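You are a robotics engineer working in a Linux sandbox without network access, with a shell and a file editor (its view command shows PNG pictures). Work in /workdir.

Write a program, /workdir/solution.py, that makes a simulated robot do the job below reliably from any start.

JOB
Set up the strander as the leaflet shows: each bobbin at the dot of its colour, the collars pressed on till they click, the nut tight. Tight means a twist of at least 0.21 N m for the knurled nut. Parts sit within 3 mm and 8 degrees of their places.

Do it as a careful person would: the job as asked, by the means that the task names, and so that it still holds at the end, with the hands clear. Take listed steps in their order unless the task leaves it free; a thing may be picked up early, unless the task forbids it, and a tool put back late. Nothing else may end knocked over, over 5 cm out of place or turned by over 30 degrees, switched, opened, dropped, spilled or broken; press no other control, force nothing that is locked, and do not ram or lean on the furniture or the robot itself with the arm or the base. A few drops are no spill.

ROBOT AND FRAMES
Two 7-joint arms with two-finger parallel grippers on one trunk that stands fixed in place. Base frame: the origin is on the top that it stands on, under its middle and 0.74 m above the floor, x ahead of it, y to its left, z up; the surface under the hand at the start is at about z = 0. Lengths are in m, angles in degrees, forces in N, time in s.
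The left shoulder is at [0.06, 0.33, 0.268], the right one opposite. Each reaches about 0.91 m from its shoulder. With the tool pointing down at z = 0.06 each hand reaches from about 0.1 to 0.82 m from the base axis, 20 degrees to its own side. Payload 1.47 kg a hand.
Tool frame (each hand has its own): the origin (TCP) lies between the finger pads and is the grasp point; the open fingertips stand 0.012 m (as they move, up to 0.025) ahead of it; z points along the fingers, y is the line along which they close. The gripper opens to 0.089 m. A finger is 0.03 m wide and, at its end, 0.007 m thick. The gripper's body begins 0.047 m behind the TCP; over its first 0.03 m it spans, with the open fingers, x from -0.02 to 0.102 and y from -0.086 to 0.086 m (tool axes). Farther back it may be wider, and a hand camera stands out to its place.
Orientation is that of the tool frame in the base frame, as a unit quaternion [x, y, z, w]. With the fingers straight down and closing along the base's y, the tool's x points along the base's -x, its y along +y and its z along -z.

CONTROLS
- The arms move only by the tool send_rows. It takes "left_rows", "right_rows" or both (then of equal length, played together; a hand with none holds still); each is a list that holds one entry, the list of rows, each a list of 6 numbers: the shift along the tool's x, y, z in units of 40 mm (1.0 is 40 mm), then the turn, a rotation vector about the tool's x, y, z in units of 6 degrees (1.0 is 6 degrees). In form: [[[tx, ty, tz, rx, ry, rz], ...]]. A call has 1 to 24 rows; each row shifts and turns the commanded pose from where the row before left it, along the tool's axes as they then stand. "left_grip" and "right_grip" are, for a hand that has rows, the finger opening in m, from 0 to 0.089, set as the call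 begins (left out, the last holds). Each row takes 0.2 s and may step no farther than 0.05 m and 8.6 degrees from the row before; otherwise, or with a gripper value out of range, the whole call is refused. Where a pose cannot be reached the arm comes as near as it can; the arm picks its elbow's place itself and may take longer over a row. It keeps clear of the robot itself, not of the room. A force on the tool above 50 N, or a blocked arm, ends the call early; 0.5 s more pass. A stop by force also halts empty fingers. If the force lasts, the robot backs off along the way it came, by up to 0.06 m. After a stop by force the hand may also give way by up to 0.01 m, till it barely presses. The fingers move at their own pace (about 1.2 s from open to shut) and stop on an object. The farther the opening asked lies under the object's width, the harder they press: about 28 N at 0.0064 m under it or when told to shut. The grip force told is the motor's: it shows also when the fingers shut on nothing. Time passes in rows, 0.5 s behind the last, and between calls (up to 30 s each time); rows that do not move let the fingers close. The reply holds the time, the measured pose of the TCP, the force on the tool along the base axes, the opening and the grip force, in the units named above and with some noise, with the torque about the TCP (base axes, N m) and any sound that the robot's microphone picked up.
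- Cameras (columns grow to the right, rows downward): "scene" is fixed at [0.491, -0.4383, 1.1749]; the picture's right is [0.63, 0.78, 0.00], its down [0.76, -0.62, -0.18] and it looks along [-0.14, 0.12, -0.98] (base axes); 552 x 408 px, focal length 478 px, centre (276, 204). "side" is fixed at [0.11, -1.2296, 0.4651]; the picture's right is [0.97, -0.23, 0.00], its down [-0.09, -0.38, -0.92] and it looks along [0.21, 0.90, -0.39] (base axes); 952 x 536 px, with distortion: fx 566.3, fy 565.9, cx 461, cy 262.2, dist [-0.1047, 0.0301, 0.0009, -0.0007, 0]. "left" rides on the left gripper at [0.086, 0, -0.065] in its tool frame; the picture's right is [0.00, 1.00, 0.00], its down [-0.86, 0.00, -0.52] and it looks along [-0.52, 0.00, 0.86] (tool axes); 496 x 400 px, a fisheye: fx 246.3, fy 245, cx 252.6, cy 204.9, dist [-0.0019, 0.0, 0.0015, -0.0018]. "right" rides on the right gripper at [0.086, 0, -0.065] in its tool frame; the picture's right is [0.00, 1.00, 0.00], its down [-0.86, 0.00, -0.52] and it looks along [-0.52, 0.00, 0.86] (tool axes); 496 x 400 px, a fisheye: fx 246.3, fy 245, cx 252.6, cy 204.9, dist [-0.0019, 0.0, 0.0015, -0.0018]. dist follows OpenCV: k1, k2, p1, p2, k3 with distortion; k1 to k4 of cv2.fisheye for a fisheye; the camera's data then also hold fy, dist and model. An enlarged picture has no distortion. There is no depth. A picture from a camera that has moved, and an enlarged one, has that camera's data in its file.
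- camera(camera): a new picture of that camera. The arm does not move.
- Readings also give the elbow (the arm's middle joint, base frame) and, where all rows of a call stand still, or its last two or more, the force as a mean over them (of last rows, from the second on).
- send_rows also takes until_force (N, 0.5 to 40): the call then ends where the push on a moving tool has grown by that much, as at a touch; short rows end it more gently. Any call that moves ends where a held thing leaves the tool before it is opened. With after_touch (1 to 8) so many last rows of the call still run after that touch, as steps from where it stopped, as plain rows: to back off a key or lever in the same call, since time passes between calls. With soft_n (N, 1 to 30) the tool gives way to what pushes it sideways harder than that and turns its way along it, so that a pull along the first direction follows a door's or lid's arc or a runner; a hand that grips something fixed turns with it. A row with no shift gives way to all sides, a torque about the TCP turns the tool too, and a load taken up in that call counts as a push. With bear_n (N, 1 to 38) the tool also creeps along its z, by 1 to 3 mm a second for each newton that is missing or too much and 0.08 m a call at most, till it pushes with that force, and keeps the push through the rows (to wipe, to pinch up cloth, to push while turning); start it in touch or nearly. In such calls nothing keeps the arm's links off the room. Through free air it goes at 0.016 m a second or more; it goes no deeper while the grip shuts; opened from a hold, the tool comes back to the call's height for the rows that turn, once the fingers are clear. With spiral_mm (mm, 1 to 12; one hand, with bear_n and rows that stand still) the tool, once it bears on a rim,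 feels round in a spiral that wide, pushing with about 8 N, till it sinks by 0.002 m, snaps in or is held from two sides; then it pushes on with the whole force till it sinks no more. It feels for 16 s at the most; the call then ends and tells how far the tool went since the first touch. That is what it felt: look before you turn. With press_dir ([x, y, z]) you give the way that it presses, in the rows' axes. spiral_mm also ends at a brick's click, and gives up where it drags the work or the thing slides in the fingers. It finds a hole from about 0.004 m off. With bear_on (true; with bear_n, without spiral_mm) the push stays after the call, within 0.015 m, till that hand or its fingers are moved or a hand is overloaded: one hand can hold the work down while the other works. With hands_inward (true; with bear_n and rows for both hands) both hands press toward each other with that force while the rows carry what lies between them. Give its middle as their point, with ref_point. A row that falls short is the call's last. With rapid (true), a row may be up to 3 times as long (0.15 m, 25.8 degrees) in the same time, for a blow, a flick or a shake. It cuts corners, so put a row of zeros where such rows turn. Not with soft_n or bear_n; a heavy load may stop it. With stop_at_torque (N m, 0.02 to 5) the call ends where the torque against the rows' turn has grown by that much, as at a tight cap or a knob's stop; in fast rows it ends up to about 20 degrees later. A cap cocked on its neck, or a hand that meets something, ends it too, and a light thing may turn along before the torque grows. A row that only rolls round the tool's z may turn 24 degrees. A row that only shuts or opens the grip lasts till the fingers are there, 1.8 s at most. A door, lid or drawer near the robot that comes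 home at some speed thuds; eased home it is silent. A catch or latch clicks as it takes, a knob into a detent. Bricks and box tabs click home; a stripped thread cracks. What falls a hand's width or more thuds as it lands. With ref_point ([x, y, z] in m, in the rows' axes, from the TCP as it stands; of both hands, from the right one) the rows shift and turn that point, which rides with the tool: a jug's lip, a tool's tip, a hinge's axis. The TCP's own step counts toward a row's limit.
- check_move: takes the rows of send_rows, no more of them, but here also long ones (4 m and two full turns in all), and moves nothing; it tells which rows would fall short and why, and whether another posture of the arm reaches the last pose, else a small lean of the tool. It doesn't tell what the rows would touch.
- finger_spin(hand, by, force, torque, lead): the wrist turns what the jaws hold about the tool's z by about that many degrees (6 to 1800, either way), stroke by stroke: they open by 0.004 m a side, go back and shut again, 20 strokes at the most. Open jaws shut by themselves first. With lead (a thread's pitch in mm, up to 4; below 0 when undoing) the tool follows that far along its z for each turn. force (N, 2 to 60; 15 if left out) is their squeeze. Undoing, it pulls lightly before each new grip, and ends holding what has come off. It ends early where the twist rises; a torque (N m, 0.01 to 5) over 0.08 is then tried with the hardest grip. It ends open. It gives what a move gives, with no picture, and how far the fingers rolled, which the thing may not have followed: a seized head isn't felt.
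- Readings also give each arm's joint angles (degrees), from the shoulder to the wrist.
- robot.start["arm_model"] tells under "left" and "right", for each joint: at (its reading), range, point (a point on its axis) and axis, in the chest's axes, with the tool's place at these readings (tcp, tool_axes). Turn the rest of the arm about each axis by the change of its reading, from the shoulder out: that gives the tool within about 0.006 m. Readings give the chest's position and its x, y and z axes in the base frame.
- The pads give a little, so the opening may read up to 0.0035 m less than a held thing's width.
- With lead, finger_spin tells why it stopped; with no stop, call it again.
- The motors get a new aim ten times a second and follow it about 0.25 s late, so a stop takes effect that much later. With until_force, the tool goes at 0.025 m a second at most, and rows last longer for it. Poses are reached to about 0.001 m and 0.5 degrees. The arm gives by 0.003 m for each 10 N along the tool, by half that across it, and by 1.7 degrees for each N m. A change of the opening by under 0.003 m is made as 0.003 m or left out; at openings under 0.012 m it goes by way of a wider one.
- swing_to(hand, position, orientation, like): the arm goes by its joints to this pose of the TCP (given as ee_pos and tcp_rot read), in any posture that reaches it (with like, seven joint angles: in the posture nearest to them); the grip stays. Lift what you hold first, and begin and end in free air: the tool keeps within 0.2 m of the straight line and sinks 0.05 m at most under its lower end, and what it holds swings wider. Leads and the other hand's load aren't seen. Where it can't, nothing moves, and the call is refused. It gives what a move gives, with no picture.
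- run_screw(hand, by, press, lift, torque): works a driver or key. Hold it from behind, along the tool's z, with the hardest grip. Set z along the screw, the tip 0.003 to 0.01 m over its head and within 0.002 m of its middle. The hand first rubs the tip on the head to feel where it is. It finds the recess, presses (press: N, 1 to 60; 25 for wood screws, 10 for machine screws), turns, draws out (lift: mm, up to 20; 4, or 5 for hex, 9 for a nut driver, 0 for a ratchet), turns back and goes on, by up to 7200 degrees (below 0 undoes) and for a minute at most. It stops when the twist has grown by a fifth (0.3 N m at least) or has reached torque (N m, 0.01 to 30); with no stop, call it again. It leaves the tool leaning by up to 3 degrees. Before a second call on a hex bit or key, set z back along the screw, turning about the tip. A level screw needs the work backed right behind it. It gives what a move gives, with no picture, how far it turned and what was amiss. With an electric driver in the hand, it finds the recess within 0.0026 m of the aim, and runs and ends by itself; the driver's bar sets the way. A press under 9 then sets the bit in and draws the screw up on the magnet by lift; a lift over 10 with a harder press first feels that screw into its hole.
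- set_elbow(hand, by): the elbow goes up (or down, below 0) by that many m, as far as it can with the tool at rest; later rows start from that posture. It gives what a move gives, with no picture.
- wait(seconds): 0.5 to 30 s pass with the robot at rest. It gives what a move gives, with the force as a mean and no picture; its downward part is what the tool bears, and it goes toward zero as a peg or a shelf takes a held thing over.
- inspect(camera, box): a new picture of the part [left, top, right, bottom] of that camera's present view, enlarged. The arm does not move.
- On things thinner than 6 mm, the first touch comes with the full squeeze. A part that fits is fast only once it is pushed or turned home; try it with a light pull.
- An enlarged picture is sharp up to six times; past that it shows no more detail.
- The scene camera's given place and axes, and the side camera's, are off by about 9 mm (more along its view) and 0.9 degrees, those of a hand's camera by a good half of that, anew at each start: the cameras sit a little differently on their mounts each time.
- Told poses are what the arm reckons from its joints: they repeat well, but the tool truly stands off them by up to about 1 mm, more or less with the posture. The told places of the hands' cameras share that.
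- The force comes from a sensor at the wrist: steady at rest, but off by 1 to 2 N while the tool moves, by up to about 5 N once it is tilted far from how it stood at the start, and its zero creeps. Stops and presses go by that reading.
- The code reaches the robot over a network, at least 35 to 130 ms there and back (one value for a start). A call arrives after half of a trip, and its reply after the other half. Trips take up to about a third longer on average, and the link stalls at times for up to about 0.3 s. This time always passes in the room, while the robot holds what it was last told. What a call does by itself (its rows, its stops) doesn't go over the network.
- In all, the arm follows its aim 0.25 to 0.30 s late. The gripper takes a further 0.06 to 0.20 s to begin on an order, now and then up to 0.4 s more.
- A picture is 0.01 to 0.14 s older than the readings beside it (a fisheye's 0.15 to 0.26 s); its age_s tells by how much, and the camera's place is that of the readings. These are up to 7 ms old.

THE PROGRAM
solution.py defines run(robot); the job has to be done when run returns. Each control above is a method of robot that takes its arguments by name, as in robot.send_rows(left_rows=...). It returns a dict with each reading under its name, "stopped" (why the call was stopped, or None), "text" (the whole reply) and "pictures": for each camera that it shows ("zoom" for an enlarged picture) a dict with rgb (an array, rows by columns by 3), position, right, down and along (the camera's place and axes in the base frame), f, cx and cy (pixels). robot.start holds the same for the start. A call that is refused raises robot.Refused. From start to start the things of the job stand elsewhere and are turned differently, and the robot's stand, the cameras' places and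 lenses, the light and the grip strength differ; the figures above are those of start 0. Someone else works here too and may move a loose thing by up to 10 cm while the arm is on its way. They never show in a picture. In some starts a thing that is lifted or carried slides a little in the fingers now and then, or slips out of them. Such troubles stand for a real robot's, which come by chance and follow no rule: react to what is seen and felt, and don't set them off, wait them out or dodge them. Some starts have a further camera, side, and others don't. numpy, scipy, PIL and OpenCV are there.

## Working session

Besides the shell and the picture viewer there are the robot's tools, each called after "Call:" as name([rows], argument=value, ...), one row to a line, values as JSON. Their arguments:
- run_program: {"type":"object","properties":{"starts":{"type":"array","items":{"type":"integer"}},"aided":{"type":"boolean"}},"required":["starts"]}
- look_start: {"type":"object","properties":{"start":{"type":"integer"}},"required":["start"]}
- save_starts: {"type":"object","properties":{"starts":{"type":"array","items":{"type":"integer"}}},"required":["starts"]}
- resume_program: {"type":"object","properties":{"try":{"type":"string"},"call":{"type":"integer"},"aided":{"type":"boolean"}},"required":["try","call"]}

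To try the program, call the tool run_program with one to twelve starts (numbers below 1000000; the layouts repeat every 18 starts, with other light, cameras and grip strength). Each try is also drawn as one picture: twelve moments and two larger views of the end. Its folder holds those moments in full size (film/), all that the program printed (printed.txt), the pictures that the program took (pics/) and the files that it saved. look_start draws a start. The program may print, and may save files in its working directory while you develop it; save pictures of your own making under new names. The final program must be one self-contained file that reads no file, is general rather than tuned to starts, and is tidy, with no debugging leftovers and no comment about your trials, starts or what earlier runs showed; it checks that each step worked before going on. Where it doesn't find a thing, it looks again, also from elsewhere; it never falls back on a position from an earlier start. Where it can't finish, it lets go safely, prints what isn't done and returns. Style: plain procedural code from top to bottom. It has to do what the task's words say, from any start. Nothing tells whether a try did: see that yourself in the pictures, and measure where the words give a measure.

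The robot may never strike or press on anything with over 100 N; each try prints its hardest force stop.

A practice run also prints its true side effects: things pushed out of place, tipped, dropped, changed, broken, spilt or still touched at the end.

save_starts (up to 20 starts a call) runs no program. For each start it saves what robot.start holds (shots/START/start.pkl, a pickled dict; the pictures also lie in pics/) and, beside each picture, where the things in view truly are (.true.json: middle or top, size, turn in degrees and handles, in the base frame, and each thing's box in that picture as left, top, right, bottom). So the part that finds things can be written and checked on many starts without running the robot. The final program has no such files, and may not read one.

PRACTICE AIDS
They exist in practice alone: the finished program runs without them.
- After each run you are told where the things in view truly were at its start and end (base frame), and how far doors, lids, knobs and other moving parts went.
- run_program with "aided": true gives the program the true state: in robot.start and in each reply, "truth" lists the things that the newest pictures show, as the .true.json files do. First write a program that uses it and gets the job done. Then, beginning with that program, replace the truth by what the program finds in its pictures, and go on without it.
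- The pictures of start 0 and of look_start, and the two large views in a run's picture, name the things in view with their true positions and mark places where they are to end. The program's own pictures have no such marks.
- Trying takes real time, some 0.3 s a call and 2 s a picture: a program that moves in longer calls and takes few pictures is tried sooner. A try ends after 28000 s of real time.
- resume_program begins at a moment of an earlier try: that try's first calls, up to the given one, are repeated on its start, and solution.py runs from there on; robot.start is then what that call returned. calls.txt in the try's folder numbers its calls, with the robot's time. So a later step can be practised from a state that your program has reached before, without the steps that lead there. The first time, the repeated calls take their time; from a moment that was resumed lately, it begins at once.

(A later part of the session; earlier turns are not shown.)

```bash
cd /workdir && cat src/d_plan.py src/e_learn.py
```

```text
# ---------------------------------------------------------------- room for the hands

def other(hand):
    return HANDS[1 - HANDS.index(hand)]


def raised(stances, rise):
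    return stances + (0, 0, rise, 0, 0)


def fingertip(opening):
    """How far the fingertips stand ahead of the TCP."""
    return np.sqrt(0.056 ** 2 - (opening / 2 - 0.009) ** 2) - 0.031


def hand_points(opening):
    """Points that fill the fingers, their links, the gripper's body and its camera, in the tool frame."""
    tip, half = fingertip(opening), opening / 2
    boxes = [((-0.015, 0.015), (half, half + 0.007), (tip - 0.012, tip)),
             ((-0.015, 0.015), (half, half + 0.013), (tip - 0.04, tip - 0.012)),
             ((-0.012, 0.012), (half, half + 0.017), (tip - 0.055, tip - 0.04)),
             ((-0.008, 0.008), (half, 0.052 + 0.39 * opening), (-0.1, -0.028 - 0.3 * opening)),
             ((-0.022, 0.03), (0, 0.051), (-0.08, -0.046)), ((-0.037, 0.037), (0, 0.051), (-0.15, -0.08)),
             ((-0.057, -0.033), (0, 0.017), (-0.118, -0.082)), ((0.037, 0.075), (0, 0.006), (-0.125, -0.088)),
             ((0.075, 0.105), (0, 0.014), (-0.098, -0.064))]
    points = np.concatenate([grid(*[np.linspace(low, high, int((high - low) / 0.014) + 2) for low, high in box])
                             for box in boxes])
    return np.r_[points, points * (1, -1, 1)]


def part_points(kind):
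    """Points under a part, in its own frame."""
    points = grid([0.5, 1], np.arange(0, 360, 20))
    points = KINDS[kind].radius * points[:, :1] * level(points[:, 1])
    if kind == "bridge":
        points = np.r_[points, grid(np.linspace(-1, 1, 21) * BRIDGE_HALF_LENGTH, [-0.012, 0.012], [0])]
    return points


def arm_shape(hand, stances):
    """With the elbow up: the span from shoulder to wrist, the wrist's twist, points round the links, the elbow."""
    position, axes = frame_of(stances)
    shoulder, pointing = job.shoulder[hand], axes[..., 2]
    flange = position - TOOL_LENGTH * pointing
    wrist = flange + WRIST_OFFSET * square_to(pointing, shoulder - flange)
    span = length(wrist - shoulder)[..., None]
    outward, along = (wrist - shoulder) / span, (UPPER_ARM ** 2 + span ** 2 - FOREARM ** 2) / (2 * span)
    elbow = shoulder + along * outward + np.sqrt(np.maximum(UPPER_ARM ** 2 - along ** 2, 0)) * square_to(outward, UP)
    centres = np.stack([elbow, (elbow + wrist) / 2, wrist, flange, flange + 0.07 * pointing], -2)
    points = centres[..., None, :] + 0.045 * np.r_[level(np.arange(0, 360, 45)), [-UP]]
    twist = wrap(stances[..., 3] - bearing(flange - shoulder))
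    return span[..., 0], twist, points.reshape(*span.shape[:-1], 45, 3), elbow


def cells_of(points):
    return np.int32(np.round(points[..., :2] / MAP_STEP)) + MAP_CELLS // 2


def height_maps(hand, without=None):
    """The tops of all that this hand could hit, with things widened by each of the margins."""
    bodies = fixed_bodies() + [job.wall, column(job.shoulder[other(hand)], PARKED_RADIUS, 2.0)]
    bodies += [body for part in job.loose if part is not without for body in part_bodies(part)]
    maps = []
    for margin in MARGINS:
        heights = np.zeros((MAP_CELLS, MAP_CELLS), np.float32)
        for plan, top in sorted(bodies, key=lambda body: body[1]):
            cv2.fillConvexPoly(heights, cells_of(plan), float(top))
            cv2.polylines(heights, [cells_of(plan)], True, float(top), round(2 * margin / MAP_STEP))
        maps.append(heights)
    return maps


def overlap(heights, points):
    """How far the deepest of these points lies under the map."""
    cells = np.clip(cells_of(points), 0, MAP_CELLS - 1)
    return (heights[cells[..., 1], cells[..., 0]] - points[..., 2]).max(-1)


def stance_costs(hand, stances, prices, opening, rise, maps):
    """These prices plus how awkward each stance is, with a way straight up from it; infinite where it won't do."""
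    costs = prices + np.zeros(len(stances))
    for snagged, place in job.snags:
        costs += 3 * (snagged == hand) * (apart(stances, place) < 0.06)
    for height in (0, rise):
        hopeful = np.flatnonzero(np.isfinite(costs))
        span, twist, arm, _ = arm_shape(hand, raised(stances[hopeful], height))
        room = np.minimum((span - SHORTEST_SPAN) / 0.05, (LONGEST_SPAN - span) / 0.03)
        costs[hopeful] += 0.3 * (twist / WIDEST_TWIST) ** 4 + 1.5 * np.clip(1 - room, 0, 1) ** 2
        costs[hopeful[(room < 0) | (np.abs(twist) > WIDEST_TWIST) | (overlap(maps[-1], arm) > 0)]] = np.inf
    tight = np.flatnonzero(np.isfinite(costs))
    points = placed(hand_points(opening), frame_of(stances[tight]))
    for heights, price in zip(maps[::-1], (0.7, 3.0, np.inf)):
        touching = overlap(heights, points) > -0.001
        tight, points = tight[touching], points[touching]
        costs[tight] += price
    return costs


def route(hand, start, goal, points, maps):
    """The lowest clear way round the arm's base between two stances, in finer steps if it is narrow; or None."""
    shoulder = job.shoulder[hand]
    ends = np.array([[bearing(end[:3] - shoulder), apart(end, shoulder), end[2],
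                      wrap(end[3] - bearing(end[:3] - shoulder)), end[4]] for end in (start, goal)])
    wrist = job.readings[f"{hand}_joint angles"][6] * np.sign(shoulder[1])
    ends[0, 3] = wrist + wrap(ends[0, 3] - wrist)
    swing, stretch, _, twist, tilt = ends[1] - ends[0]
    ways = []
    for (heights, pace), bulge in itertools.product(zip(maps[::-1], (1, 0.4, 0.3)), BULGES):
        if ways and bulge == 0:
            break
        distance = np.hypot(np.radians(swing) * ends[:, 1].max(), abs(stretch) + 3 * abs(bulge))
        count = int(max(distance / 0.022, np.hypot(swing + twist, tilt) / 7) / pace) + 2
        azimuth, radius, z, twists, lean = np.linspace(*ends, count).T
        radius = radius + bulge * np.sin(np.linspace(0, np.pi, count))
        way = np.column_stack([shoulder[:2] + radius[:, None] * level(azimuth)[:, :2], z, azimuth + twists, lean])
        body = placed(points, frame_of(way))
        z = z + np.maximum(np.maximum(overlap(heights, body) + 0.012, CARRY_Z - body[..., 2].min(1)), 0)
        z = np.minimum(np.maximum.accumulate(z), np.maximum.accumulate(z[::-1])[::-1])
        way[:, 2] = np.maximum(z, np.maximum(np.r_[z[1:], 0], np.r_[0, z[:-1]]))
        way = np.r_[[start], way, [goal]]
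        span, _, arm, _ = arm_shape(hand, way)
        trouble = np.maximum(np.maximum(SHORTEST_SPAN - span, span - LONGEST_SPAN), overlap(heights, arm))
        if trouble.max() <= max(trouble[0], 0) + 0.002 and radius.min() > 0.08 and z.max() < 0.55:
            ways.append((way[:, 2].sum(), way[1:]))
    return min(ways, key=lambda way: way[0])[1] if ways else None


# ---------------------------------------------------------------- moving

def call(control, **arguments):
    reply = getattr(job.robot, control)(**arguments)
    job.readings.update(reply)
    return reply


def tool(hand):
    """The tool's frame as the arm reads it."""
    return np.array(job.readings[f"{hand}_ee_pos"]), Rotation.from_quat(job.readings[f"{hand}_tcp_rot"]).as_matrix()


def jaws(hand):
    return job.readings[f"{hand}_grip_width"]


def force_on(hand):
    return np.array(job.readings[f"{hand}_ft_force"])


def rows_along(start, stances, stride, sweep=8):
    """The rows that lead from a frame through these stances."""
    (position, axes), rows = start, []
    for goal, goal_axes in zip(*frame_of(np.array(stances))):
        turn = Rotation.from_matrix(axes.T @ goal_axes).as_rotvec(degrees=True)
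        count = int(max(length(goal - position) / stride, length(turn) / sweep)) + 1
        for _ in range(count):
            rows.append(np.r_[axes.T @ (goal - position) / count / 0.04, turn / count / 6].tolist())
            axes = axes @ Rotation.from_rotvec(turn / count, degrees=True).as_matrix()
        position = goal
    return rows


def send(hand, rows, **options):
    return call("send_rows", **{f"{hand}_rows": [rows]}, **options)


def move(hand, stances, stride=0.04, **options):
    """Take the hand through these stances; tell why it stopped short, if it did."""
    rows = rows_along(job.aim[hand], stances, stride)
    for first in range(0, len(rows), 24):
        stopped = send(hand, rows[first:first + 24], **options)["stopped"]
        if stopped:
            job.aim[hand] = tool(hand)
            return stopped
    job.aim[hand] = frame_of(stances[-1])
    return None


def glide(hand, stances, within=0.002):
    """Move through free air, and make up for what the arm misses at the end."""
    position, axes = frame_of(stances[-1])
    for _ in range(4):
        stopped = move(hand, stances)
        if stopped:
            raise Setback(f"the {hand} hand was {stopped}")
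        miss = max(length(tool(hand)[0] - position), 0.05 * np.abs(tool(hand)[1] - axes).max())
        if miss < within:
            return
        job.aim[hand], stances = tool(hand), stances[-1:]
    if miss > 0.005:
        raise Setback(f"the {hand} hand falls short")


def set_jaws(hand, opening):
    send(hand, [STILL], **{f"{hand}_grip": float(opening)})


def in_reach(hand, stances):
    marks = np.unique(np.linspace(0, len(stances) - 2, 20).astype(int))
    rows = rows_along(job.aim[hand], [*stances[marks], stances[-1]], 1.0, 180)
    return "fall short" not in job.robot.check_move(**{f"{hand}_rows": [rows]})["text"]


def follow(hand, way):
    """Go up, across in stretches and down, keeping the elbow up as the way was planned."""
    if way[0, 2] > job.aim[hand][0][2] + 0.005:
        glide(hand, way[:1])
    for stretch in np.array_split(way[:-1], len(way) // 20 + 1):
        glide(hand, stretch, 0.005)
        if length(arm_shape(hand, stretch[-1])[3] - job.readings[f"{hand}_elbow"]) > 0.04:
            call("set_elbow", hand=hand, by=0.15)
    glide(hand, way[-1:])


def go_to_best(hand, stances, costs, rise, maps, load=np.zeros((0, 3))):
    """Travel to a place straight above the cheapest of these stances that the arm can get to; tell which."""
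    points = np.r_[hand_points(jaws(hand)), load]
    for choice in np.argsort(costs)[:min(np.isfinite(costs).sum(), 12)]:
        way = route(hand, stance_of(job.aim[hand]), raised(stances[choice], rise), points, maps)
        if way is not None and in_reach(hand, np.r_[way, [stances[choice]]]):
            job.parked.discard(hand)
            follow(hand, way)
            return choice
    job.snags.append((hand, stances[costs.argmin()]))
    raise Setback(f"the {hand} hand finds no way")


def park(hand):
    """Swing the arm out to its own side, high over the bench."""
    if hand in job.parked:
        return
    shoulder, maps = job.shoulder[hand], height_maps(hand)
    azimuth, radius = grid(np.arange(-15, 166, 15) * np.sign(shoulder[1]), [0.42, 0.32]).T
    stances = np.column_stack([shoulder[:2] + radius[:, None] * level(azimuth)[:, :2],
                               np.full(len(radius), PARK_Z), azimuth, np.zeros(len(radius))])
    costs = stance_costs(hand, stances, np.abs(np.abs(azimuth) - 95) / 20 - radius, jaws(hand), 0, maps)
    go_to_best(hand, stances, costs, 0, maps)
    job.parked.add(hand)


def take_picture(camera):
    call("wait", seconds=0.5)
    return as_view(camera, call("camera", camera=camera)["pictures"][camera])


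def close_up(hand, point, radius):
    """An enlarged picture of what lies within this radius of a point."""
    call("wait", seconds=0.5)
    position, axes = tool(hand)
    lens = job.lens[hand]
    lens.told = (position + axes @ lens.on_tool[0], axes @ lens.on_tool[1])
    pixel = project(mounted(lens, job.mount[hand]), point)
    size = np.array(lens.image.shape[1::-1])
    half = int(np.clip(lens.focal[0] * radius / length(point - lens.position), 41, size.min() // 2))
    middle = np.clip(np.round(pixel), half, size - half)
    box = [int(edge) for edge in (*middle - half, *middle + half)]
    return as_view(hand, call("inspect", camera=hand, box=box)["pictures"]["zoom"])


def look_stances(point, distance, slant=15):
    """Stances that have a point at this distance from the camera, so many degrees off the tool's axis."""
    heading, lean = grid(np.arange(0, 360, 15), [-20, -10, 0, 10, 20, 35, 50]).T
    sight = CAMERA_AT + distance * np.array([-np.sin(np.radians(slant)), 0, np.cos(np.radians(slant))])
    return np.column_stack([point - tool_axes(heading, lean) @ sight, heading, lean])


def look_costs(hand, stances, maps, heading=None):
    heading = stance_of(job.aim[hand])[3] if heading is None else heading
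    prices = ((stances[:, 4] - 3) / 15) ** 2 + np.abs(wrap(stances[:, 3] - heading)) / 120
    return stance_costs(hand, stances, prices, jaws(hand), 0, maps)
# ---------------------------------------------------------------- getting to know the bench

def get_bearings():
    """Find the strander, the leaflet and the wall roughly, turning the hands in place if need be."""
    cameras, pictures = ("scene", *HANDS), job.robot.start["pictures"]
    job.gain = {camera: balance(camera, pictures[camera]) for camera in cameras}
    views = [as_view(camera, pictures[camera]) for camera in cameras]
    for hand in HANDS:
        job.aim[hand] = position, axes = tool(hand)
        job.lens[hand] = lens = as_view(hand, pictures[hand])
        lens.on_tool = (axes.T @ (lens.told[0] - position), axes.T @ lens.told[1])
    for twist in (90, 0, -90, None):
        score, centre, yaw = max(map(strander_in, views), key=lambda match: match[0])
        job.strander = SimpleNamespace(centre=centre, yaw=yaw, shift={})
        if score > 0.17 and find_leaflet(views):
            break
        if twist is None:
            raise Setback("the strander and its leaflet are not in sight")
        for hand in HANDS:
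            start = stance_of(job.aim[hand])
            azimuth = bearing(start[:3] - job.shoulder[hand])
            twists = np.linspace(wrap(start[3] - azimuth), twist, 12)
            glide(hand, np.array([[*start[:3], azimuth + step, 0] for step in twists]))
        views += [take_picture(camera) for camera in cameras]
    for view in views:
        note_bench(view)
    job.wall = wall_body()
    job.overviews = views


def calibrate(hand):
    """Look at the dots from several sides: that tells where they are and how the camera sits on the hand."""
    strander, sightings, first = job.strander, [], not job.strander.shift
    azimuth = bearing(strander.centre - job.shoulder[hand])

    def misses(guess):
        places = dot_places(np.r_[guess[:2], 0], guess[2])
        seen = [(project(mounted(view, guess[3:]), places[number]) - pixel) * length(places[number] - view.position)
                / view.focal[0] / 0.0003 for view, number, pixel, _ in sightings]
        return np.r_[np.ravel(seen), (guess - expected) / leeway]

    for twist, distance, slant, sideways in CALIBRATION_VIEWS:
        maps = height_maps(hand)
        stances = look_stances(strander.centre + DISC_Z * UP, distance, slant)
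        stances[:, :3] += sideways * level(stances[:, 3] + 90)
        twists = wrap(stances[:, 3] - azimuth)
        costs = look_costs(hand, stances, maps) + np.abs(twists - twist) / 20
        try:
            go_to_best(hand, stances, costs, 0, maps)
        except Setback:
            continue
        if not sightings:
            job.overviews.append(take_picture(hand))
            if first:
                _, strander.centre, yaw = strander_in(job.overviews[-1])
                strander.yaw += wrap(yaw - strander.yaw, 180)
            expected = np.r_[strander.centre[:2], strander.yaw, np.zeros(6)]
            leeway = np.r_[(0.02, 0.02, 5) if first else (0.001, 0.001, 0.2), [0.005] * 3, [0.01] * 3]
        view = close_up(hand, strander.centre + DISC_Z * UP, 0.075 if sightings else 0.14)
        sightings += [(view, *dot) for dot in dots_in(view)]
        guess = least_squares(misses, expected, loss="soft_l1", x_scale=leeway).x
        job.mount[hand] = guess[3:]
        if first:
            strander.centre, strander.yaw = np.r_[guess[:2], 0], guess[2]
        strander.shift[hand] = np.r_[guess[:2], 0] - strander.centre
    if len(sightings) < 6:
        raise Setback(f"the {hand} camera does not make out the dots")
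    job.dots += [(number, colour) for _, number, _, colour in sightings]


def spindles_by_colour():
    """The number of the spindle beside each colour's dot."""
    misses = np.zeros((6, 6))
    for number, colour in job.dots:
        misses[:, number] += length((tint([COLOURS[name] for name in BOBBIN_COLOURS]) - tint(colour)) * (1, 1, 0.1))
    counts = np.bincount([number for number, _ in job.dots], minlength=6)
    if np.count_nonzero(counts) < 5:
        raise Setback("the dots' colours cannot be made out")
    return dict(zip(BOBBIN_COLOURS, linear_sum_assignment(misses / np.maximum(counts, 1))[1]))


def note_parts(view, centre):
    """Bring the list of loose parts up to date, most exactly round a point of the bench."""
    note_bench(view)
    found, would_show = parts_in(view, centre, 0.33)
    for part in found:
        if apart(part.foot, centre) < 0.1:
            fit, _ = fit_part(view, part, (0.002, 0.002, 0))
            part.foot, part.yaw = fit[:3], fit[3]
    job.loose = found + [part for part in job.loose if not would_show(part) and not any(
        new.kind == part.kind and apart(new.foot, part.foot) < 1.8 * KINDS[part.kind].radius for new in found)]


def take_stock():
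    """Go over the first pictures again, now that the hand cameras are calibrated."""
    views = [mounted(view, job.mount[view.camera]) for view in job.overviews if view.camera in HANDS]
    find_leaflet(job.overviews)
    for view in views:
        note_parts(view, view.position + 0.15 * view.axes[:, 2])
    job.wall = wall_body()


def look_at(point, hands, distance, heading=None):
    """Look down on a point of the bench with the hand that can do it best."""
    options = []
    for hand in hands:
        maps, stances = height_maps(hand), np.r_[look_stances(point, distance), look_stances(point, distance + 0.08)]
        costs = look_costs(hand, stances, maps, heading) + (hand in job.parked) + np.repeat([0, 1], len(stances) // 2)
        options.append((costs.min(), hand, stances, costs, maps))
    _, hand, stances, costs, maps = min(options, key=lambda option: option[0])
    park(other(hand))
    go_to_best(hand, stances, costs, 0, maps)
    note_parts(take_picture(hand), point)


def lookouts():
    """Points from which to search the bench, those near the strander first."""
    centre, backward = job.strander.centre, yawed(job.wall_yaw)
    points = centre + grid([-0.4, -0.15, 0.12], [-0.8, -0.52, -0.25, 0, 0.25, 0.52, 0.8], [0]) @ backward.T
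    points = points[points[:, 0] > -0.05]
    return points[np.argsort(np.abs(apart(points, centre) - 0.25))]
```

```bash
cd /workdir && cat src/f_work.py
```

```text
# ---------------------------------------------------------------- choosing how to carry a part

def grips_for(kind):
    """The ways to hold a part, as stances in its own frame and ordered by heading, and their prices."""
    shape = KINDS[kind]
    heading, lean, on_pad = grid(np.arange(0, 360, 15), LEANS, [-0.011, -0.006, 0, 0.006, 0.011]).T
    height = shape.tips + (0.015 + on_pad * np.sign(lean)) * np.abs(np.sin(np.radians(lean)))
    anchor = np.column_stack([on_pad, 0 * lean, np.full(len(lean), fingertip(shape.width))])
    position = np.outer(height, UP) - np.einsum("nij,nj->ni", tool_axes(heading, lean), anchor)
    prices = (lean / 15) ** 2 + (on_pad / 0.007) ** 4 + (150 * (height - shape.tips)) ** 2
    if kind == "bridge":
        off_line = np.abs(wrap(heading, 180))
        prices = np.where((off_line <= 15) & (lean >= -30), prices + off_line / 15, np.inf)
    return np.column_stack([position, heading, lean]), np.where(height < shape.height - 0.005, prices, np.inf)


def holding(part, grips, turn=0):
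    """The stances of a tool that has these grips on a part."""
    position = part.foot + grips[..., :3] @ yawed(part.yaw + turn).T
    return np.concatenate([position, grips[..., 3:] + (part.yaw + turn, 0)], -1)


def grip_on(frame, hand):
    """The tool's stance in a part's frame."""
    (origin, axes), (position, hand_axes) = frame, tool(hand)
    return stance_of(((position - origin) @ axes, axes.T @ hand_axes))


def on_strander(part):
    return part.foot[2] == KINDS[part.kind].seat


def headroom(part):
    """How far the hand goes straight up from a grip on this part, with it or without it."""
    shape = KINDS[part.kind]
    if on_strander(part):
        return max(shape.entry - shape.seat, shape.height - shape.tips) + 0.02
    return CARRY_Z + 0.003


def wide_open(part):
    return KINDS[part.kind].width + 0.01


def grip_costs(hand, part, prices, maps):
    stances = holding(part, grips_for(part.kind)[0])
    return stance_costs(hand, stances, prices, wide_open(part), headroom(part), maps)


def however_turned(costs, kind):
    """For each grip, the least cost of the grips that are the same on a part that is turned."""
    symmetry = KINDS[kind].symmetry
    return np.tile(costs.reshape(symmetry, -1).min(0), symmetry)


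def free_spots(part, heights):
    """Places on the bench with room for a part, those on its way to the strander first."""
    inner = cv2.erode(job.bench, np.uint8(ring(0, 0.03, 0.01)))
    corner, spots = job.bench_points[0, 0, :2], []
    yaws = np.arange(0, 180, 30) if part.kind == "bridge" else [0]
    for foot, yaw in itertools.product(job.bench_points[::5, ::5][inner[::5, ::5] > 0], yaws):
        points = placed(part_points(part.kind), (foot, yawed(yaw)))
        cells = np.clip(np.int32((points[:, :2] - corner) / 0.01 + 0.5), 0, len(inner) - 1)
        if inner[cells[:, 1], cells[:, 0]].all() and overlap(heights, points) <= 0:
            spots.append(new_part(part.kind, foot, yaw, part.colour))
    return sorted(spots, key=lambda spot: apart(spot.foot, part.foot) + 1.5 * apart(spot.foot, job.strander.centre))


def plan(parts, seat):
    """The best (part, hand, costs by grip, goal): to the seat, or first to a spot that is handier."""
    kind, (grips, prices) = seat.kind, grips_for(seat.kind)
    upright = np.where((np.abs(grips[:, 4]) <= STEEPEST_SEATING) & (prices < 5), prices, np.inf)
    maps = {hand: height_maps(hand) for hand in HANDS}
    seating = {hand: however_turned(grip_costs(hand, seat, upright, maps[hand]), kind) for hand in HANDS}
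    takes = []
    for part, hand in itertools.product(parts, HANDS):
        variety = seat.setbacks * (job.random.random(len(prices)) + 2 * job.random.random())
        takes.append((part, hand, grip_costs(hand, part, prices + variety, height_maps(hand, part))))
    best = min(((part, hand, costs + seating[hand], seat) for part, hand, costs in takes), key=lambda way: way[2].min())
    part, hand, taking = min(takes, key=lambda take: take[2].min())
    least = taking.min() + min(costs.min() for costs in seating.values()) + RELAY_PRICE
    if best[2].min() > least:
        handy = however_turned(np.where(taking < taking.min() + 3, RELAY_PRICE, np.inf), kind)
        for spot in free_spots(part, maps[hand][-1])[:200]:
            costs = taking + however_turned(grip_costs(hand, spot, handy, maps[hand]), kind)
            if costs.min() < best[2].min():
                costs += min(grip_costs(then, spot, seating[then], maps[then]).min() for then in HANDS)
            if costs.min() < best[2].min():
                best = (part, hand, costs, spot)
            if best[2].min() < least + 1:
                break
    return best


def find(seat):
    """A loose part for this seat, just seen from above."""
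    unvisited = list(lookouts())
    for _ in range(len(unvisited) + 10):
        known = [part for part in job.loose if name_of(part) == name_of(seat)]
        if known:
            part, hand, costs, _ = plan(known, seat)
            hands = [hand] if np.isfinite(costs.min()) else HANDS
            look_at(part.foot, hands, 0.27, holding(part, grips_for(part.kind)[0])[costs.argmin(), 3])
            job.loose = [listed for listed in job.loose if listed is not part]
            for seen in sorted(job.loose, key=lambda seen: apart(seen.foot, part.foot)):
                if name_of(seen) == name_of(seat) and apart(seen.foot, part.foot) < 0.015:
                    return seen
        elif unvisited:
            with contextlib.suppress(Setback):
                look_at(unvisited.pop(0), HANDS, 0.34)
    raise Setback(f"the {name_of(seat)} is not to be found")


# ---------------------------------------------------------------- taking and setting down

def part_close_up(hand, kind, frame):
    shape = KINDS[kind]
    return close_up(hand, frame[0] + frame[1][:, 2] * shape.height * 0.7, 0.07 if kind == "bridge" else shape.radius + 0.014)


def measure(hand, part, spread):
    """[x, y, z, yaw] of an upright part near where it is expected, from a close-up; None if it is not there."""
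    view = part_close_up(hand, part.kind, (part.foot, yawed(part.yaw)))
    fit, share = fit_part(view, part, spread)
    return fit if share > 0.6 else None


def take(hand, part, costs):
    """Pick a part off the bench by the cheapest grip that the arm can get to; tell the grip."""
    shape, rise = KINDS[part.kind], headroom(part)
    park(other(hand))
    set_jaws(hand, wide_open(part))
    grips, _ = grips_for(part.kind)
    grip = grips[go_to_best(hand, holding(part, grips), costs, rise, height_maps(hand, part))]
    fit = measure(hand, part, (0.002, 0.002, 0))
    if fit is None or apart(fit, part.foot) > 0.006:
        raise Setback(f"the {name_of(part)} is not where it was")
    turn = part.yaw - fit[3] if part.kind == "plate" else 0
    part.foot, part.yaw = fit[:3], fit[3]
    stance = holding(part, grip, turn)
    glide(hand, [raised(stance, rise)], 0.001)
    if not in_reach(hand, np.linspace(raised(stance, rise), stance, 4)):
        raise Setback(f"the {hand} hand does not reach down to the {name_of(part)}")
    if move(hand, [stance], 0.005, until_force=6):
        raise Setback(f"the fingers met something beside the {name_of(part)}")
    set_jaws(hand, shape.width - 0.008)
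    if abs(jaws(hand) - shape.width) > 0.0035:
        set_jaws(hand, wide_open(part))
        raise Setback(f"the fingers missed the {name_of(part)}")
    job.loose = [listed for listed in job.loose if listed is not part]
    position, axes = tool(hand)
    centred = part.foot + axes[:, 1] * ((position - part.foot) @ axes[:, 1]) * (1, 1, 0)
    job.held = SimpleNamespace(hand=hand, part=part, grip=grip_on((centred, yawed(part.yaw)), hand))
    glide(hand, [raised(stance, rise)])


def touch_stances(point):
    """Stances in which the shut fingertips touch a point from above."""
    heading, lean = grid(np.arange(0, 360, 15), np.arange(-50, 51, 10)).T
    edge = np.column_stack([-0.015 * np.sign(lean), 0 * lean, np.full(len(lean), fingertip(0.0))])
    return np.column_stack([point - np.einsum("nij,nj->ni", tool_axes(heading, lean), edge), heading, lean])


def slide_out(part):
    """Draw a part out of a nook with the shut fingertips on its top."""
    shape, (_, prices) = KINDS[part.kind], grips_for(part.kind)
    maps, ways = {hand: height_maps(hand, part) for hand in HANDS}, []
    offsets = shape.radius * grid([-0.5, 0], [-0.5, 0, 0.5], [0])
    for direction, distance in grid(np.arange(0, 360, 30), [0.03, 0.06, 0.09]):
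        shifts = np.linspace(0, distance, 7)[:, None] * level(direction)
        track = placed(part_points(part.kind), (part.foot + shifts[1:], yawed(part.yaw)))
        if all(overlap(maps[hand][0], track).max() > 0 for hand in HANDS):
            continue
        end = new_part(part.kind, part.foot + shifts[-1], part.yaw, part.colour)
        then = min(grip_costs(hand, end, np.where(prices < 3, prices, np.inf), maps[hand]).min() for hand in HANDS)
        touches = placed(offsets, (part.foot + shape.height * UP, yawed(direction)))
        stances = np.concatenate([touch_stances(touch) for touch in touches])
        off_centre = np.repeat(length(offsets / shape.radius - (-0.5, 0, 0)), len(stances) // len(offsets))
        for hand in HANDS:
            costs = then + 20 * distance + (stances[:, 4] / 30) ** 2 + 3 * off_centre
            for shift in shifts[::2]:
                costs = stance_costs(hand, stances + np.r_[shift, 0, 0], costs, 0.0, 0.05, maps[hand])
            ways.append((costs.min(), hand, stances, costs, shifts[-1]))
    cost, hand, stances, costs, shift = min(ways, key=lambda way: way[0], default=[np.inf] * 5)
    if not np.isfinite(cost):
        raise Setback(f"no hand can get at the {name_of(part)}")
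    park(other(hand))
    set_jaws(hand, 0.0)
    stance = stances[go_to_best(hand, stances, costs, 0.05, maps[hand])]
    glide(hand, [raised(stance, 0.02)], 0.001)
    if abs(lower(hand, stance)) > 0.004:
        raise Setback(f"the {name_of(part)} is not under the fingertips")
    position, axes = job.aim[hand]
    bear_down(hand, 5, [STILL] + rows_along(job.aim[hand], [stance_of((position + shift, axes))], 0.005))
    part.foot = part.foot + shift
    lift(hand, stance[2] + 0.05)


def check_grip():
    """See how the part sits in the fingers now."""
    hand, part, grip = job.held.hand, job.held.part, job.held.grip
    shape, (position, axes) = KINDS[part.kind], tool(hand)
    if abs(jaws(hand) - shape.width) > 0.0035:
        raise Setback(f"the {name_of(part)} is no longer between the pads")
    own = axes @ tool_axes(grip[3], grip[4]).T
    foot = position - own @ grip[:3]

    def frames_for(guesses):
        tipped = Rotation.from_rotvec(np.outer(guesses[:, 2], axes[:, 1]), degrees=True).as_matrix()
        turned = tipped @ own @ yawed(guesses[:, 3])
        slid = guesses[:, :2] @ np.array([-UP, axes[:, 1]])
        return foot + slid + (shape.tips + 0.006) * (own[:, 2] - turned[..., 2]), turned

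    view = part_close_up(hand, part.kind, (foot, own))
    edges = outline(part.kind, bearing((view.position - foot) @ own))
    spread = (0.003, 0.0005, 2, {"plate": 2, "bridge": 0.3}.get(part.kind, 0))
    fit, share = fit_outline(view, edges, frames_for, np.zeros(4), spread, 0.002)
    if share < 0.5:
        raise Setback(f"the {name_of(part)} sits askew in the fingers")
    origin, turned = frames_for(np.where(np.abs(fit) > (0.001, 0.001, 2, 1), fit, 0)[None])
    job.held.grip = grip_on((origin[0], turned[0]), hand)


def bear_down(hand, force, rows=(STILL,) * 3, **options):
    """Push straight down with a force through these rows; tell what was felt and heard."""
    reply = send(hand, list(rows), bear_n=force, press_dir=(-UP @ tool(hand)[1]).tolist(), **options)
    job.aim[hand] = tool(hand)
    return reply["text"]


def lower(hand, home, force=5):
    """Go down toward a stance, giving way sideways, till something bears; tell how far above it that is."""
    below = stance_of(job.aim[hand])
    below[2] = home[2] - 0.004
    move(hand, [below], 0.003, until_force=force, soft_n=2)
    job.aim[hand] = tool(hand)
    return tool(hand)[0][2] - home[2]


def slide_on(hand, goal, home):
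    """Lower the held part on to its place, feeling for the way in if it catches; tell if it got there."""
    travel = KINDS[goal.kind].entry - KINDS[goal.kind].seat
    left = lower(hand, home)
    if not on_strander(goal):
        return left < 0.005
    if left > travel - 0.004:
        bear_down(hand, 8, spiral_mm=4)
        left = lower(hand, home)
    if 0.004 < left < travel - 0.004:
        left = lower(hand, home, 10)
    return left < 0.004


def set_down(goal):
    """Carry the held part to a goal, set it there, let go and lift the hand."""
    hand, shape, rise = job.held.hand, KINDS[goal.kind], headroom(goal)
    grip, maps = job.held.grip, height_maps(hand)
    if on_strander(goal):
        goal.foot = goal.foot + job.strander.shift[hand]
    turns = np.arange(0, 360, 360 / shape.symmetry)
    stances = np.array([holding(goal, grip, turn) for turn in turns])
    costs = stance_costs(hand, stances, turning(hand, stances), wide_open(goal), rise, maps)
    load = (part_points(goal.kind) - 0.01 * UP - grip[:3]) @ tool_axes(grip[3], grip[4])
    goal.yaw += turns[go_to_best(hand, stances, costs, rise, maps, load)]
    for _ in range(3):
        check_grip()
        home = holding(goal, job.held.grip)
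        glide(hand, [raised(home, rise)])
        glide(hand, [raised(home, 0.005 + (shape.entry - shape.seat) * on_strander(goal))], 0.0005)
        if slide_on(hand, goal, home):
            break
        lift(hand, home[2] + rise)
    else:
        raise Setback(f"the {name_of(goal)} does not go on")
    set_jaws(hand, wide_open(goal))
    job.held = None
    lift(hand, home[2] + rise)


def lift(hand, z):
    """Raise the hand straight up to this height."""
    stance = stance_of(job.aim[hand])
    stance[2] = max(stance[2], z)
    glide(hand, [stance])


def is_seated(hand, seat):
    fit = measure(hand, seat, (0.0007, 0.0007, 0.002))
    return fit is not None and apart(fit, seat.foot) < 0.0025 and abs(fit[2] - seat.foot[2]) < 0.0025


def turning(hand, stances):
    """The price of turning the hand to these stances."""
    return np.abs(wrap(stances[:, 3] - stance_of(job.aim[hand])[3])) / 360


def press_home(hand, collar):
    """Press a collar down with the shut fingertips till it clicks, easing off what pushes sideways."""
    maps, stances = height_maps(hand), touch_stances(collar.foot + (KINDS["collar"].height + 0.001) * UP)
    costs = stance_costs(hand, stances, (stances[:, 4] / 8) ** 2 + turning(hand, stances), 0.0, 0.02, maps)
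    set_jaws(hand, 0.0)
    stance = stances[go_to_best(hand, stances, costs, 0.02, maps)]
    glide(hand, [raised(stance, 0.004)], 0.001)
    unloaded, clicked = force_on(hand), False
    for push in (10, 18, 25, 30, 34, 38):
        position, axes = job.aim[hand]
        eased = position + (force_on(hand) - unloaded) * (1, 1, 0) * SIDEWAYS_GIVE
        clicked = "snap" in bear_down(hand, push, rows_along(job.aim[hand], [stance_of((eased, axes))], 0.01) + [STILL] * 2)
        if clicked:
            break
    lift(hand, stance[2] + 0.02)
    if not clicked:
        raise Setback("the collar does not click")


def tighten(nut):
    """Run the nut down its thread till the twist has risen."""
    (grips, prices), rise = grips_for("nut"), headroom(nut)
    grips = grips[prices == 0]
    maps = {hand: height_maps(hand) for hand in HANDS}
    costs = {hand: stance_costs(hand, holding(nut, grips), 0, wide_open(nut), rise, maps[hand]) for hand in HANDS}
    hand = min(HANDS, key=lambda hand: costs[hand].min() + (hand in job.parked))
    nut.foot = job.strander.centre + job.strander.shift[hand] + nut.foot[2] * UP
    stances = holding(nut, grips)
    park(other(hand))
    set_jaws(hand, wide_open(nut))
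    stance = stances[go_to_best(hand, stances, costs[hand] + turning(hand, stances), rise, maps[hand])]
    glide(hand, [stance], 0.0005)
    for _ in range(8):
        reply = call("finger_spin", hand=hand, by=1800, lead=THREAD_PITCH_MM, torque=NUT_TORQUE)
        job.aim[hand] = tool(hand)
        if reply["stopped"]:
            break
    lift(hand, stance[2] + rise)
    nut.foot[2] -= THREAD_TRAVEL
    if "torque asked" not in (reply["stopped"] or "") or not is_seated(hand, nut):
        raise Setback("the nut is not tight")


def mount(seat):
    """Bring a part to its seat, by way of a handier spot if need be, and check that it sits."""
    for _ in range(4):
        part, hand, costs, goal = plan([find(seat)], seat)
        if not np.isfinite(costs.min()):
            slide_out(part)
            continue
        take(hand, part, costs)
        goal = copy.deepcopy(goal)
        set_down(goal)
        if not on_strander(goal):
            job.loose.append(goal)
        elif is_seated(hand, goal):
            if goal.kind == "collar":
                press_home(hand, goal)
            if goal.kind == "nut":
                tighten(goal)
            job.seated.append(goal)
            return
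        else:
            raise Setback(f"the {name_of(seat)} is not on its seat")
    raise Setback(f"the {name_of(seat)} does not come within reach")


def recover():
    """Put down what a hand still holds, and lift the working hand clear."""
    if job.held and abs(jaws(job.held.hand) - KINDS[job.held.part.kind].width) < 0.0035:
        hand, part = job.held.hand, job.held.part
        maps = height_maps(hand)
        part.foot = tool(hand)[0] * (1, 1, 0)
        for spot in free_spots(part, maps[-1])[:60]:
            if stance_costs(hand, holding(spot, job.held.grip[None]), 0, wide_open(spot), headroom(spot), maps)[0] < 1:
                set_down(spot)
                job.loose.append(spot)
                break
    job.held = None
    for hand in set(HANDS) - job.parked:
        lift(hand, 0.1)


def seats_by_step():
    """The leaflet's steps, each as the seats that it fills."""
    centre, yaw = job.strander.centre, job.strander.yaw
    steps = [[("bobbin", spindle(number), 0, colour) for colour, number in spindles_by_colour().items()],
             [("collar", spindle(number), 0, None) for number in range(6)],
             [("plate", centre, yaw + 30, None)], [("nut", centre, 0, None)],
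             [("bridge", centre, yaw, None)], [("die", centre, 0, None)]]
    return [[new_part(kind, place + KINDS[kind].seat * UP, turn, colour) for kind, place, turn, colour in step]
            for step in steps]


def prepare():
    """Learn where things are and what is to be done."""
    get_bearings()
    for hand in sorted(HANDS, key=lambda hand: apart(job.shoulder[hand], job.strander.centre)):
        park(other(hand))
        calibrate(hand)
    take_stock()
    job.steps = seats_by_step()


def assemble():
    """Fill the seats step by step; a seat that gives trouble waits till the others of its step are filled."""
    for step in job.steps:
        while step:
            seat = step[0]
            try:
                mount(seat)
                step.pop(0)
            except Setback as setback:
                print(f"Setback: {setback}.")
                seat.setbacks += 1
                if seat.setbacks > 3:
                    raise
                step.append(step.pop(0))
                recover()


def run(robot):
    chest = np.array(robot.start["chest position"])
    vars(job).update(
        robot=robot, readings=dict(robot.start), random=np.random.default_rng(0), gain={}, lens={}, aim={},
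        shoulder={hand: chest + robot.start["arm_model"][hand]["point"][0] for hand in HANDS},
        mount={hand: np.zeros(6) for hand in HANDS}, parked=set(), held=None, seated=[], loose=[], dots=[], bench=0, snags=[])
    prepare()
    assemble()
    for hand in HANDS:
        park(hand)
    print("The strander is set up.")
```

```bash
cd /workdir && cat dev/hooks.py dev/seg.sh dev/tr.sh dev/res.sh dev/lib.py dev/build.sh dev/dbg.sh; ls; ls runs 2>/dev/null | tail -30
```

```text
# ================================================================ practice hooks (never in the final file)
import pickle as _pk, time as _tm, traceback as _tb
_L = {'views': [], 'truth': {}}
_t0 = _tm.time()
def _say(*a):
    with open('trace.txt', 'a') as f: print('%6.1f' % job.readings.get('time_s', 0), *a, file=f)
np.set_printoptions(precision=4, suppress=True, linewidth=200)
_call = call
def call(control, **k):
    r = _call(control, **k)
    if 'pictures' in r and r['pictures']:
        cam = k.get('camera')
        _L['views'].append(dict(camera=cam, picture=list(r['pictures'].values())[0], truth=r.get('truth'), mount=dict(job.mount), gain=job.gain,
            tool=tool(cam) if cam in HANDS else None, jaws=jaws(cam) if cam in HANDS else None, by=[f.name for f in _tb.extract_stack()[-6:-1]],
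            state=_pk.dumps({n: getattr(job, n, None) for n in ('strander', 'leaflet', 'wall_yaw', 'seated', 'loose')})))
        _say('  picture', len(_L['views']) - 1, control, cam)
    elif control != 'wait':
        h = k.get('hand') or ('left' if 'left_rows' in k else 'right')
        extra = [l[:150] for l in r['text'].split('\n') if l and not l.startswith(('left_', 'right_', 'chest', 'time_s', 'right joints', 'left joints', 'truth', 'hardest', 'stops so'))]
        _say('  ', control[:5], h[0], len(k[h + '_rows'][0]) if h + '_rows' in k else '', {a: (np.round(b, 3).tolist()) for a, b in k.items() if 'rows' not in a and a != 'hand'} or '', stance_of(tool(h)), 'F', r[h + '_ft_force'], 'w', jaws(h),
             'J', np.round(r[h + '_joint angles']).astype(int).tolist(), extra or '')
    return r
_in_reach = in_reach
def in_reach(hand, stances):
    ok = _in_reach(hand, stances)
    if not ok:
        marks = np.unique(np.linspace(0, len(stances) - 2, 20).astype(int))
        rows = rows_along(job.aim[hand], [*stances[marks], stances[-1]], 1.0, 180)
        t = job.robot.check_move(**{f"{hand}_rows": [rows]})["text"]
        _say('NOT IN REACH', hand, stances[-1], len(rows), t[t.find('(row'):][:90].replace('\n', ' '))
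    return ok
def _trace(name, show=lambda a, r: ''):
    f = globals().get(name)
    if f is None: return
    def g(*a, **k):
        try:
            r = f(*a, **k)
        except Setback as e:
            _say('SETBACK in', name, e); raise
        _say(name, show(a, r))
        return r
    globals()[name] = g
_trace('calibrate', lambda a, r: (a[0], job.strander.centre, job.strander.yaw, job.strander.shift[a[0]], job.mount[a[0]][:3] * 1000, np.degrees(job.mount[a[0]][3:]), len(job.dots)))
_trace('dots_in', lambda a, r: [d[0] for d in r])
_trace('park', lambda a, r: a[0])
_trace('look_at', lambda a, r: (a[0], len(job.loose)))
_trace('plan', lambda a, r: (name_of(r[0]), r[0].foot, r[1], 'cost %.1f' % r[2].min(), grips_for(r[0].kind)[0][r[2].argmin()][3:], 'to', r[3].foot))
_trace('measure', lambda a, r: (name_of(a[1]), None if r is None else ((r[:3] - a[1].foot) * 1000).round(1), None if r is None else round(r[3], 1), _L.get('fit', [0, 0])[1]))
def _true_held():
    h = job.held; p, ax = tool(h.hand); own = ax @ tool_axes(h.grip[3], h.grip[4]).T
    mid = p - own @ h.grip[:3] + own[:, 2] * KINDS[h.part.kind].height / 2
    T = [t for t in (_L['views'][-1]['truth'] or []) if h.part.kind in t['name'] and length(t['centre'] - mid) < 0.03]
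    return [('true-believed (tool)', (((t['centre'] - mid) @ ax) * 1000).round(1), t['tilt']) for t in T]
_trace('check_grip', lambda a, r: (name_of(job.held.part), (_L['fit'][0] * ([1000] * (len(_L['fit'][0]) - 2) + [1, 1])).round(1), _L['fit'][1], _true_held()))
_trace('press_home')
_trace('tighten')
_trace('slide_out')
import os as _os
_mount, _n = mount, [0]
def mount(seat):
    _n[0] += 1
    _pk.dump({k: v for k, v in vars(job).items() if k not in ('robot', 'overviews', 'readings')} | {'t': job.readings['time_s']}, open('state%02d.pkl' % _n[0], 'wb'))
    _say('---- state', _n[0], name_of(seat))
    return _mount(seat)
_prepare = prepare
def prepare():
    if job.readings['time_s'] < 1:
        return _prepare()
    vars(job).update(_pk.load(open('/workdir/dev/resume.pkl', 'rb')))

_trace('lower', lambda a, r: '%.1f mm' % (r * 1000))
_trace('mount', lambda a, r: '==== DONE ' + name_of(a[0]))
_trace('take', lambda a, r: (name_of(a[1]), job.held.grip))
_trace('recover')
_fit = fit_outline
def fit_outline(view, edges, frames_for, start, spread, pull=0.0):
    r = _fit(view, edges, frames_for, start, spread, pull)
    _L['fit'] = (r[0], round(r[1], 2))
    if _L['views'] and view.fisheye is None:
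        _L['views'][-1]['overlay'] = project(view, placed(edges[:, 0], frames_for(r[0][None])))[0]
        _L['views'][-1]['held'] = _pk.dumps(job.held)
    return r
_run = run
def run(robot):
    if robot.start['time_s'] > 1:
        robot.start.update(_pk.load(open('/workdir/shots/0/start.pkl', 'rb')) | {k: v for k, v in robot.start.items()})
    try:
        _run(robot)
    except Exception:
        print(_tb.format_exc()[-1500:])
    finally:
        _pk.dump(_L, open('log.pkl', 'wb'))
        print('real %.0f s, robot %.0f s' % (_tm.time() - _t0, job.readings.get('time_s', 0)))
#!/bin/bash
# seg.sh run t0 t1 [width]
awk -v a=$2 -v b=$3 '$1>=a && $1<=b' $(ls -d /workdir/runs/$1*|head -1)/trace.txt | grep -vE "NOT IN|park" | sed -E "s/  +/ /g; s/np.float64//g; s/array//g; s/\[ /[/g; s/ \]/]/g; s/, /,/g; s/the force on the tool changed by as much.*/TOUCH/; s/stopped in row/row/; s/; the commanded pose.*//; s/,'press_dir': \[[^]]*\]//; s/true-believed \(tool\)//" | { [ -z "$J" ] && sed -E "s/ J \[[^]]*\]//" || cat; } | cut -c1-${4:-190}
#!/bin/bash
# tr.sh run [from] [to] [all]: trace without plain moves
f=$(ls -d /workdir/runs/$1*)/trace.txt
awk -v a=${2:-0} -v b=${3:-1e9} '$1>=a && $1<=b' $f | { if [ "$4" = all ]; then cat; else grep -vE "^ *[0-9.]+ +(send_ [lr] [0-9]+ +\[[^']*$|set_e|park|dots_in|picture)"; fi; } | sed -E "s/  +/ /g; s/np.float64//g; s/array//g; s/\[ /[/g; s/ \]/]/g; s/, /,/g; s/the force on the tool changed by as much.*/TOUCH/; s/stopped in row/row/" | cut -c1-${W:-210}
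#!/bin/bash
# res.sh RUN N : prepare resume from state N; prints try and call
d=$(ls -d /workdir/runs/$1*); cp $d/state$(printf %02d $2).pkl /workdir/dev/resume.pkl
python3 - $d <<'PY'
import pickle,sys
t=pickle.load(open('/workdir/dev/resume.pkl','rb'))['t']
L=[l.split() for l in open(sys.argv[1]+'/calls.txt') if l[0].isdigit()]
c=[l for l in L if abs(float(l[1])-t)<0.051 and l[3]!='check_move']
print(sys.argv[1].split('/')[-1],t,c)
PY
import pickle,json,glob,sys,time,os
exec(''.join(open(f).read()+'\n' for f in sorted(glob.glob('/workdir/src/*.py'))))
np.set_printoptions(precision=4, suppress=True, linewidth=200)
job.shoulder={'left':np.array([.06,.33,.268]),'right':np.array([.06,-.33,.268])}
def load(run):
    return pickle.load(open(glob.glob(f'/workdir/runs/{run}*')[0]+'/log.pkl','rb'))['views']
def restore(v,mount=None):
    job.gain=v['gain'];job.mount=mount or v['mount'];job.__dict__.update(pickle.loads(v['state']))
    return as_view(v['camera'],v['picture'])
def save(name,ims,cols,scale=1):
    ims=[cv2.resize(np.uint8(np.clip(i,0,255)),None,fx=scale,fy=scale,interpolation=cv2.INTER_AREA if scale<1 else cv2.INTER_CUBIC) for i in ims]
    h=max(i.shape[0] for i in ims);w=max(i.shape[1] for i in ims)
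    ims=[np.pad(i,((0,h-i.shape[0]),(0,w-i.shape[1]),(0,0))) for i in ims]
    while len(ims)%cols: ims.append(0*ims[0])
    cv2.imwrite('/workdir/pics/'+name,np.vstack([np.hstack(ims[k:k+cols]) for k in range(0,len(ims),cols)])[...,::-1])
#!/bin/bash
# usage: build.sh out file... ; joins with two blank lines
out=$1; shift
python3 - "$out" "$@" <<'PY'
import sys
open(sys.argv[1],'w').write('\n\n\n'.join(open(f).read().strip('\n') for f in sys.argv[2:])+'\n')
compile(open(sys.argv[1]).read(),sys.argv[1],'exec')
PY
#!/bin/bash
cd /workdir && dev/build.sh solution.py src/*.py dev/hooks.py && wc -l solution.py
dev
pics
runs
shots
solution.py
src
start0
tab.py
001_start0
003_start0
005_start0
006_start0
007_start0
008_start0
009_start0
011_start0
012_start3
013_start7
014_start7
015_start7
016_start2
016_start7
017_start2
018_start2
019_start0
019_start12
019_start13
019_start15
019_start17
019_start5
```

```bash
cd /workdir; for r in runs/019_* runs/016_start2 runs/01[2-5]*; do echo == $r; grep -n "left the tool" $r/trace.txt | grep send_ | sed -E 's/  +/ /g' | cut -c1-260; done
```

```text
== runs/019_start0
886:1241.5 send_ r 2 [ 0.4515 -0.4606 0.1016 -14.9467 0.0988] F [-0.2, -1.1, -0.4] w 0.0166 J [18, 1, -36, 139, 1, 40, -4] ['stopped in row 2 (right hand): the held thing left the tool; the commanded pose is now the measured one']
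== runs/019_start12
== runs/019_start13
118: 201.8 send_ r 2 [ 0.4355 -0.0142 0.1067 59.845 0.0571] F [0.0, 0.3, 0.1] w 0.0442 J [9, 16, 32, 122, -11, 46, -12] ['stopped in row 2 (right hand): the held thing left the tool; the commanded pose is now the measured one']
121: 202.3 send_ r 1 [ 0.4356 -0.0141 0.1068 59.845 0.0571] F [-0.3, 0.3, 0.0] w 0.0442 J [9, 16, 32, 122, -11, 46, -12] ['stopped in row 1 (right hand): the held thing left the tool; the commanded pose is now the measured one']
== runs/019_start15
== runs/019_start17
207: 305.6 send_ l 12 [ 0.4185 0.1756 0.1245 -14.8184 0. ] F [-0.2, -0.2, 0.2] w 0.0435 J [19, -6, 4, 142, 1, 44, 8] ['stopped in row 7 (left hand): the held thing left the tool; the commanded pose is now the measured one']
315: 436.0 send_ r 2 [ 0.2569 0.1893 0.1071 75.0462 0.4123] F [0.0, 0.3, 0.3] w 0.0435 J [45, 26, 27, 106, -15, 51, 4] ['stopped in row 2 (right hand): the held thing left the tool; the commanded pose is now the measured one']
== runs/019_start5
== runs/016_start2
238: 327.6 send_ l 10 [ 0.5862 0.2779 0.1058 -0.1146 0. ] F [0.0, 0.6, 0.1] w 0.0437 J [-2, 20, 8, 113, -4, 48, 8] ['stopped in row 1 (left hand): the held thing left the tool; the commanded pose is now the measured one']
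== runs/012_start3
== runs/013_start7
323: 500.1 send_ l 2 [ 0.2835 0.3711 0.1057 15.1741 -0.2272] F [-0.5, 0.3, 0.3] w 0.0432 J [-7, -42, -5, 173, -4, 49, 8] ['stopped in row 2 (left hand): the held thing left the tool; the commanded pose is now the measured one']
== runs/014_start7
== runs/015_start7grep: runs/014_start7/trace.txt: No such file or directory
grep: runs/015_start7/trace.txt: No such file or directory
```

```bash
cd /workdir && ls runs/019_start13 runs/019_start13/film; cat runs/019_start13/printed.txt; cat runs/019_start0/printed.txt
```

```text
runs/019_start13:
calls.txt
film
film.png
log.pkl
pics
printed.txt
solution.py
state01.pkl
trace.txt

runs/019_start13/film:
00_0s.png
01_18s.png
02_28s.png
03_50s.png
04_61s.png
05_79s.png
06_94s.png
07_115s.png
08_131s.png
09_155s.png
10_178s.png
11_202s.png
Setback: the right hand was stopped in row 2 (right hand): the held thing left the tool; the commanded pose is now the measured one.
File "solution.py", line 1345, in assemble
    mount(seat)
    ~~~~~^^^^^^
  File "solution.py", line 1405, in g
    r = f(*a, **k)
  File "solution.py", line 1432, in mount
    return _mount(seat)
  File "solution.py", line 1285, in mount
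    take(hand, part, costs)
    ~~~~^^^^^^^^^^^^^^^^^^^
  File "solution.py", line 1405, in g
    r = f(*a, **k)
  File "solution.py", line 1092, in take
    glide(hand, [raised(stance, rise)])
    ~~~~~^^^^^^^^^^^^^^^^^^^^^^^^^^^^^^
  File "solution.py", line 728, in glide
    raise Setback(f"the {hand} hand was {stopped}")
<run_path>.Setback: the right hand was stopped in row 2 (right hand): the held thing left the tool; the commanded pose is now the measured one

During handling of the above exception, another exception occurred:

Traceback (most recent call last):
  File "solution.py", line 1456, in run
    _run(robot)
    ~~~~^^^^^^^
  File "solution.py", line 1363, in run
    assemble()
    ~~~~~~~~^^
  File "solution.py", line 1353, in assemble
    recover()
    ~~~~~~~^^
  File "solution.py", line 1405, in g
    r = f(*a, **k)
  File "solution.py", line 1315, in recover
    lift(hand, 0.1)
    ~~~~^^^^^^^^^^^
  File "solution.py", line 1222, in lift
    glide(hand, [stance])
    ~~~~~^^^^^^^^^^^^^^^^
  File "solution.py", line 728, in glide
    raise Setback(f"the {hand} hand was {stopped}")
<run_path>.Setback: the right hand was stopped in row 1 (right hand): the held thing left the tool; the commanded pose is now the measured one

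real 160 s, robot 202 s
Setback: the right hand was stopped in row 2 (right hand): the held thing left the tool; the commanded pose is now the measured one.
Setback: the die is not to be found.
Setback: the die is not to be found.
Setback: the die is not to be found.
Traceback (most recent call last):
  File "solution.py", line 1456, in run
    _run(robot)
    ~~~~^^^^^^^
  File "solution.py", line 1363, in run
    assemble()
    ~~~~~~~~^^
  File "solution.py", line 1345, in assemble
    mount(seat)
    ~~~~~^^^^^^
  File "solution.py", line 1405, in g
    r = f(*a, **k)
  File "solution.py", line 1432, in mount
    return _mount(seat)
  File "solution.py", line 1281, in mount
    part, hand, costs, goal = plan([find(seat)], seat)
                                    ~~~~^^^^^^
  File "solution.py", line 1049, in find
    raise Setback(f"the {name_of(seat)} is not to be found")
<run_path>.Setback: the die is not to be found

real 1420 s, robot 1818 s
```

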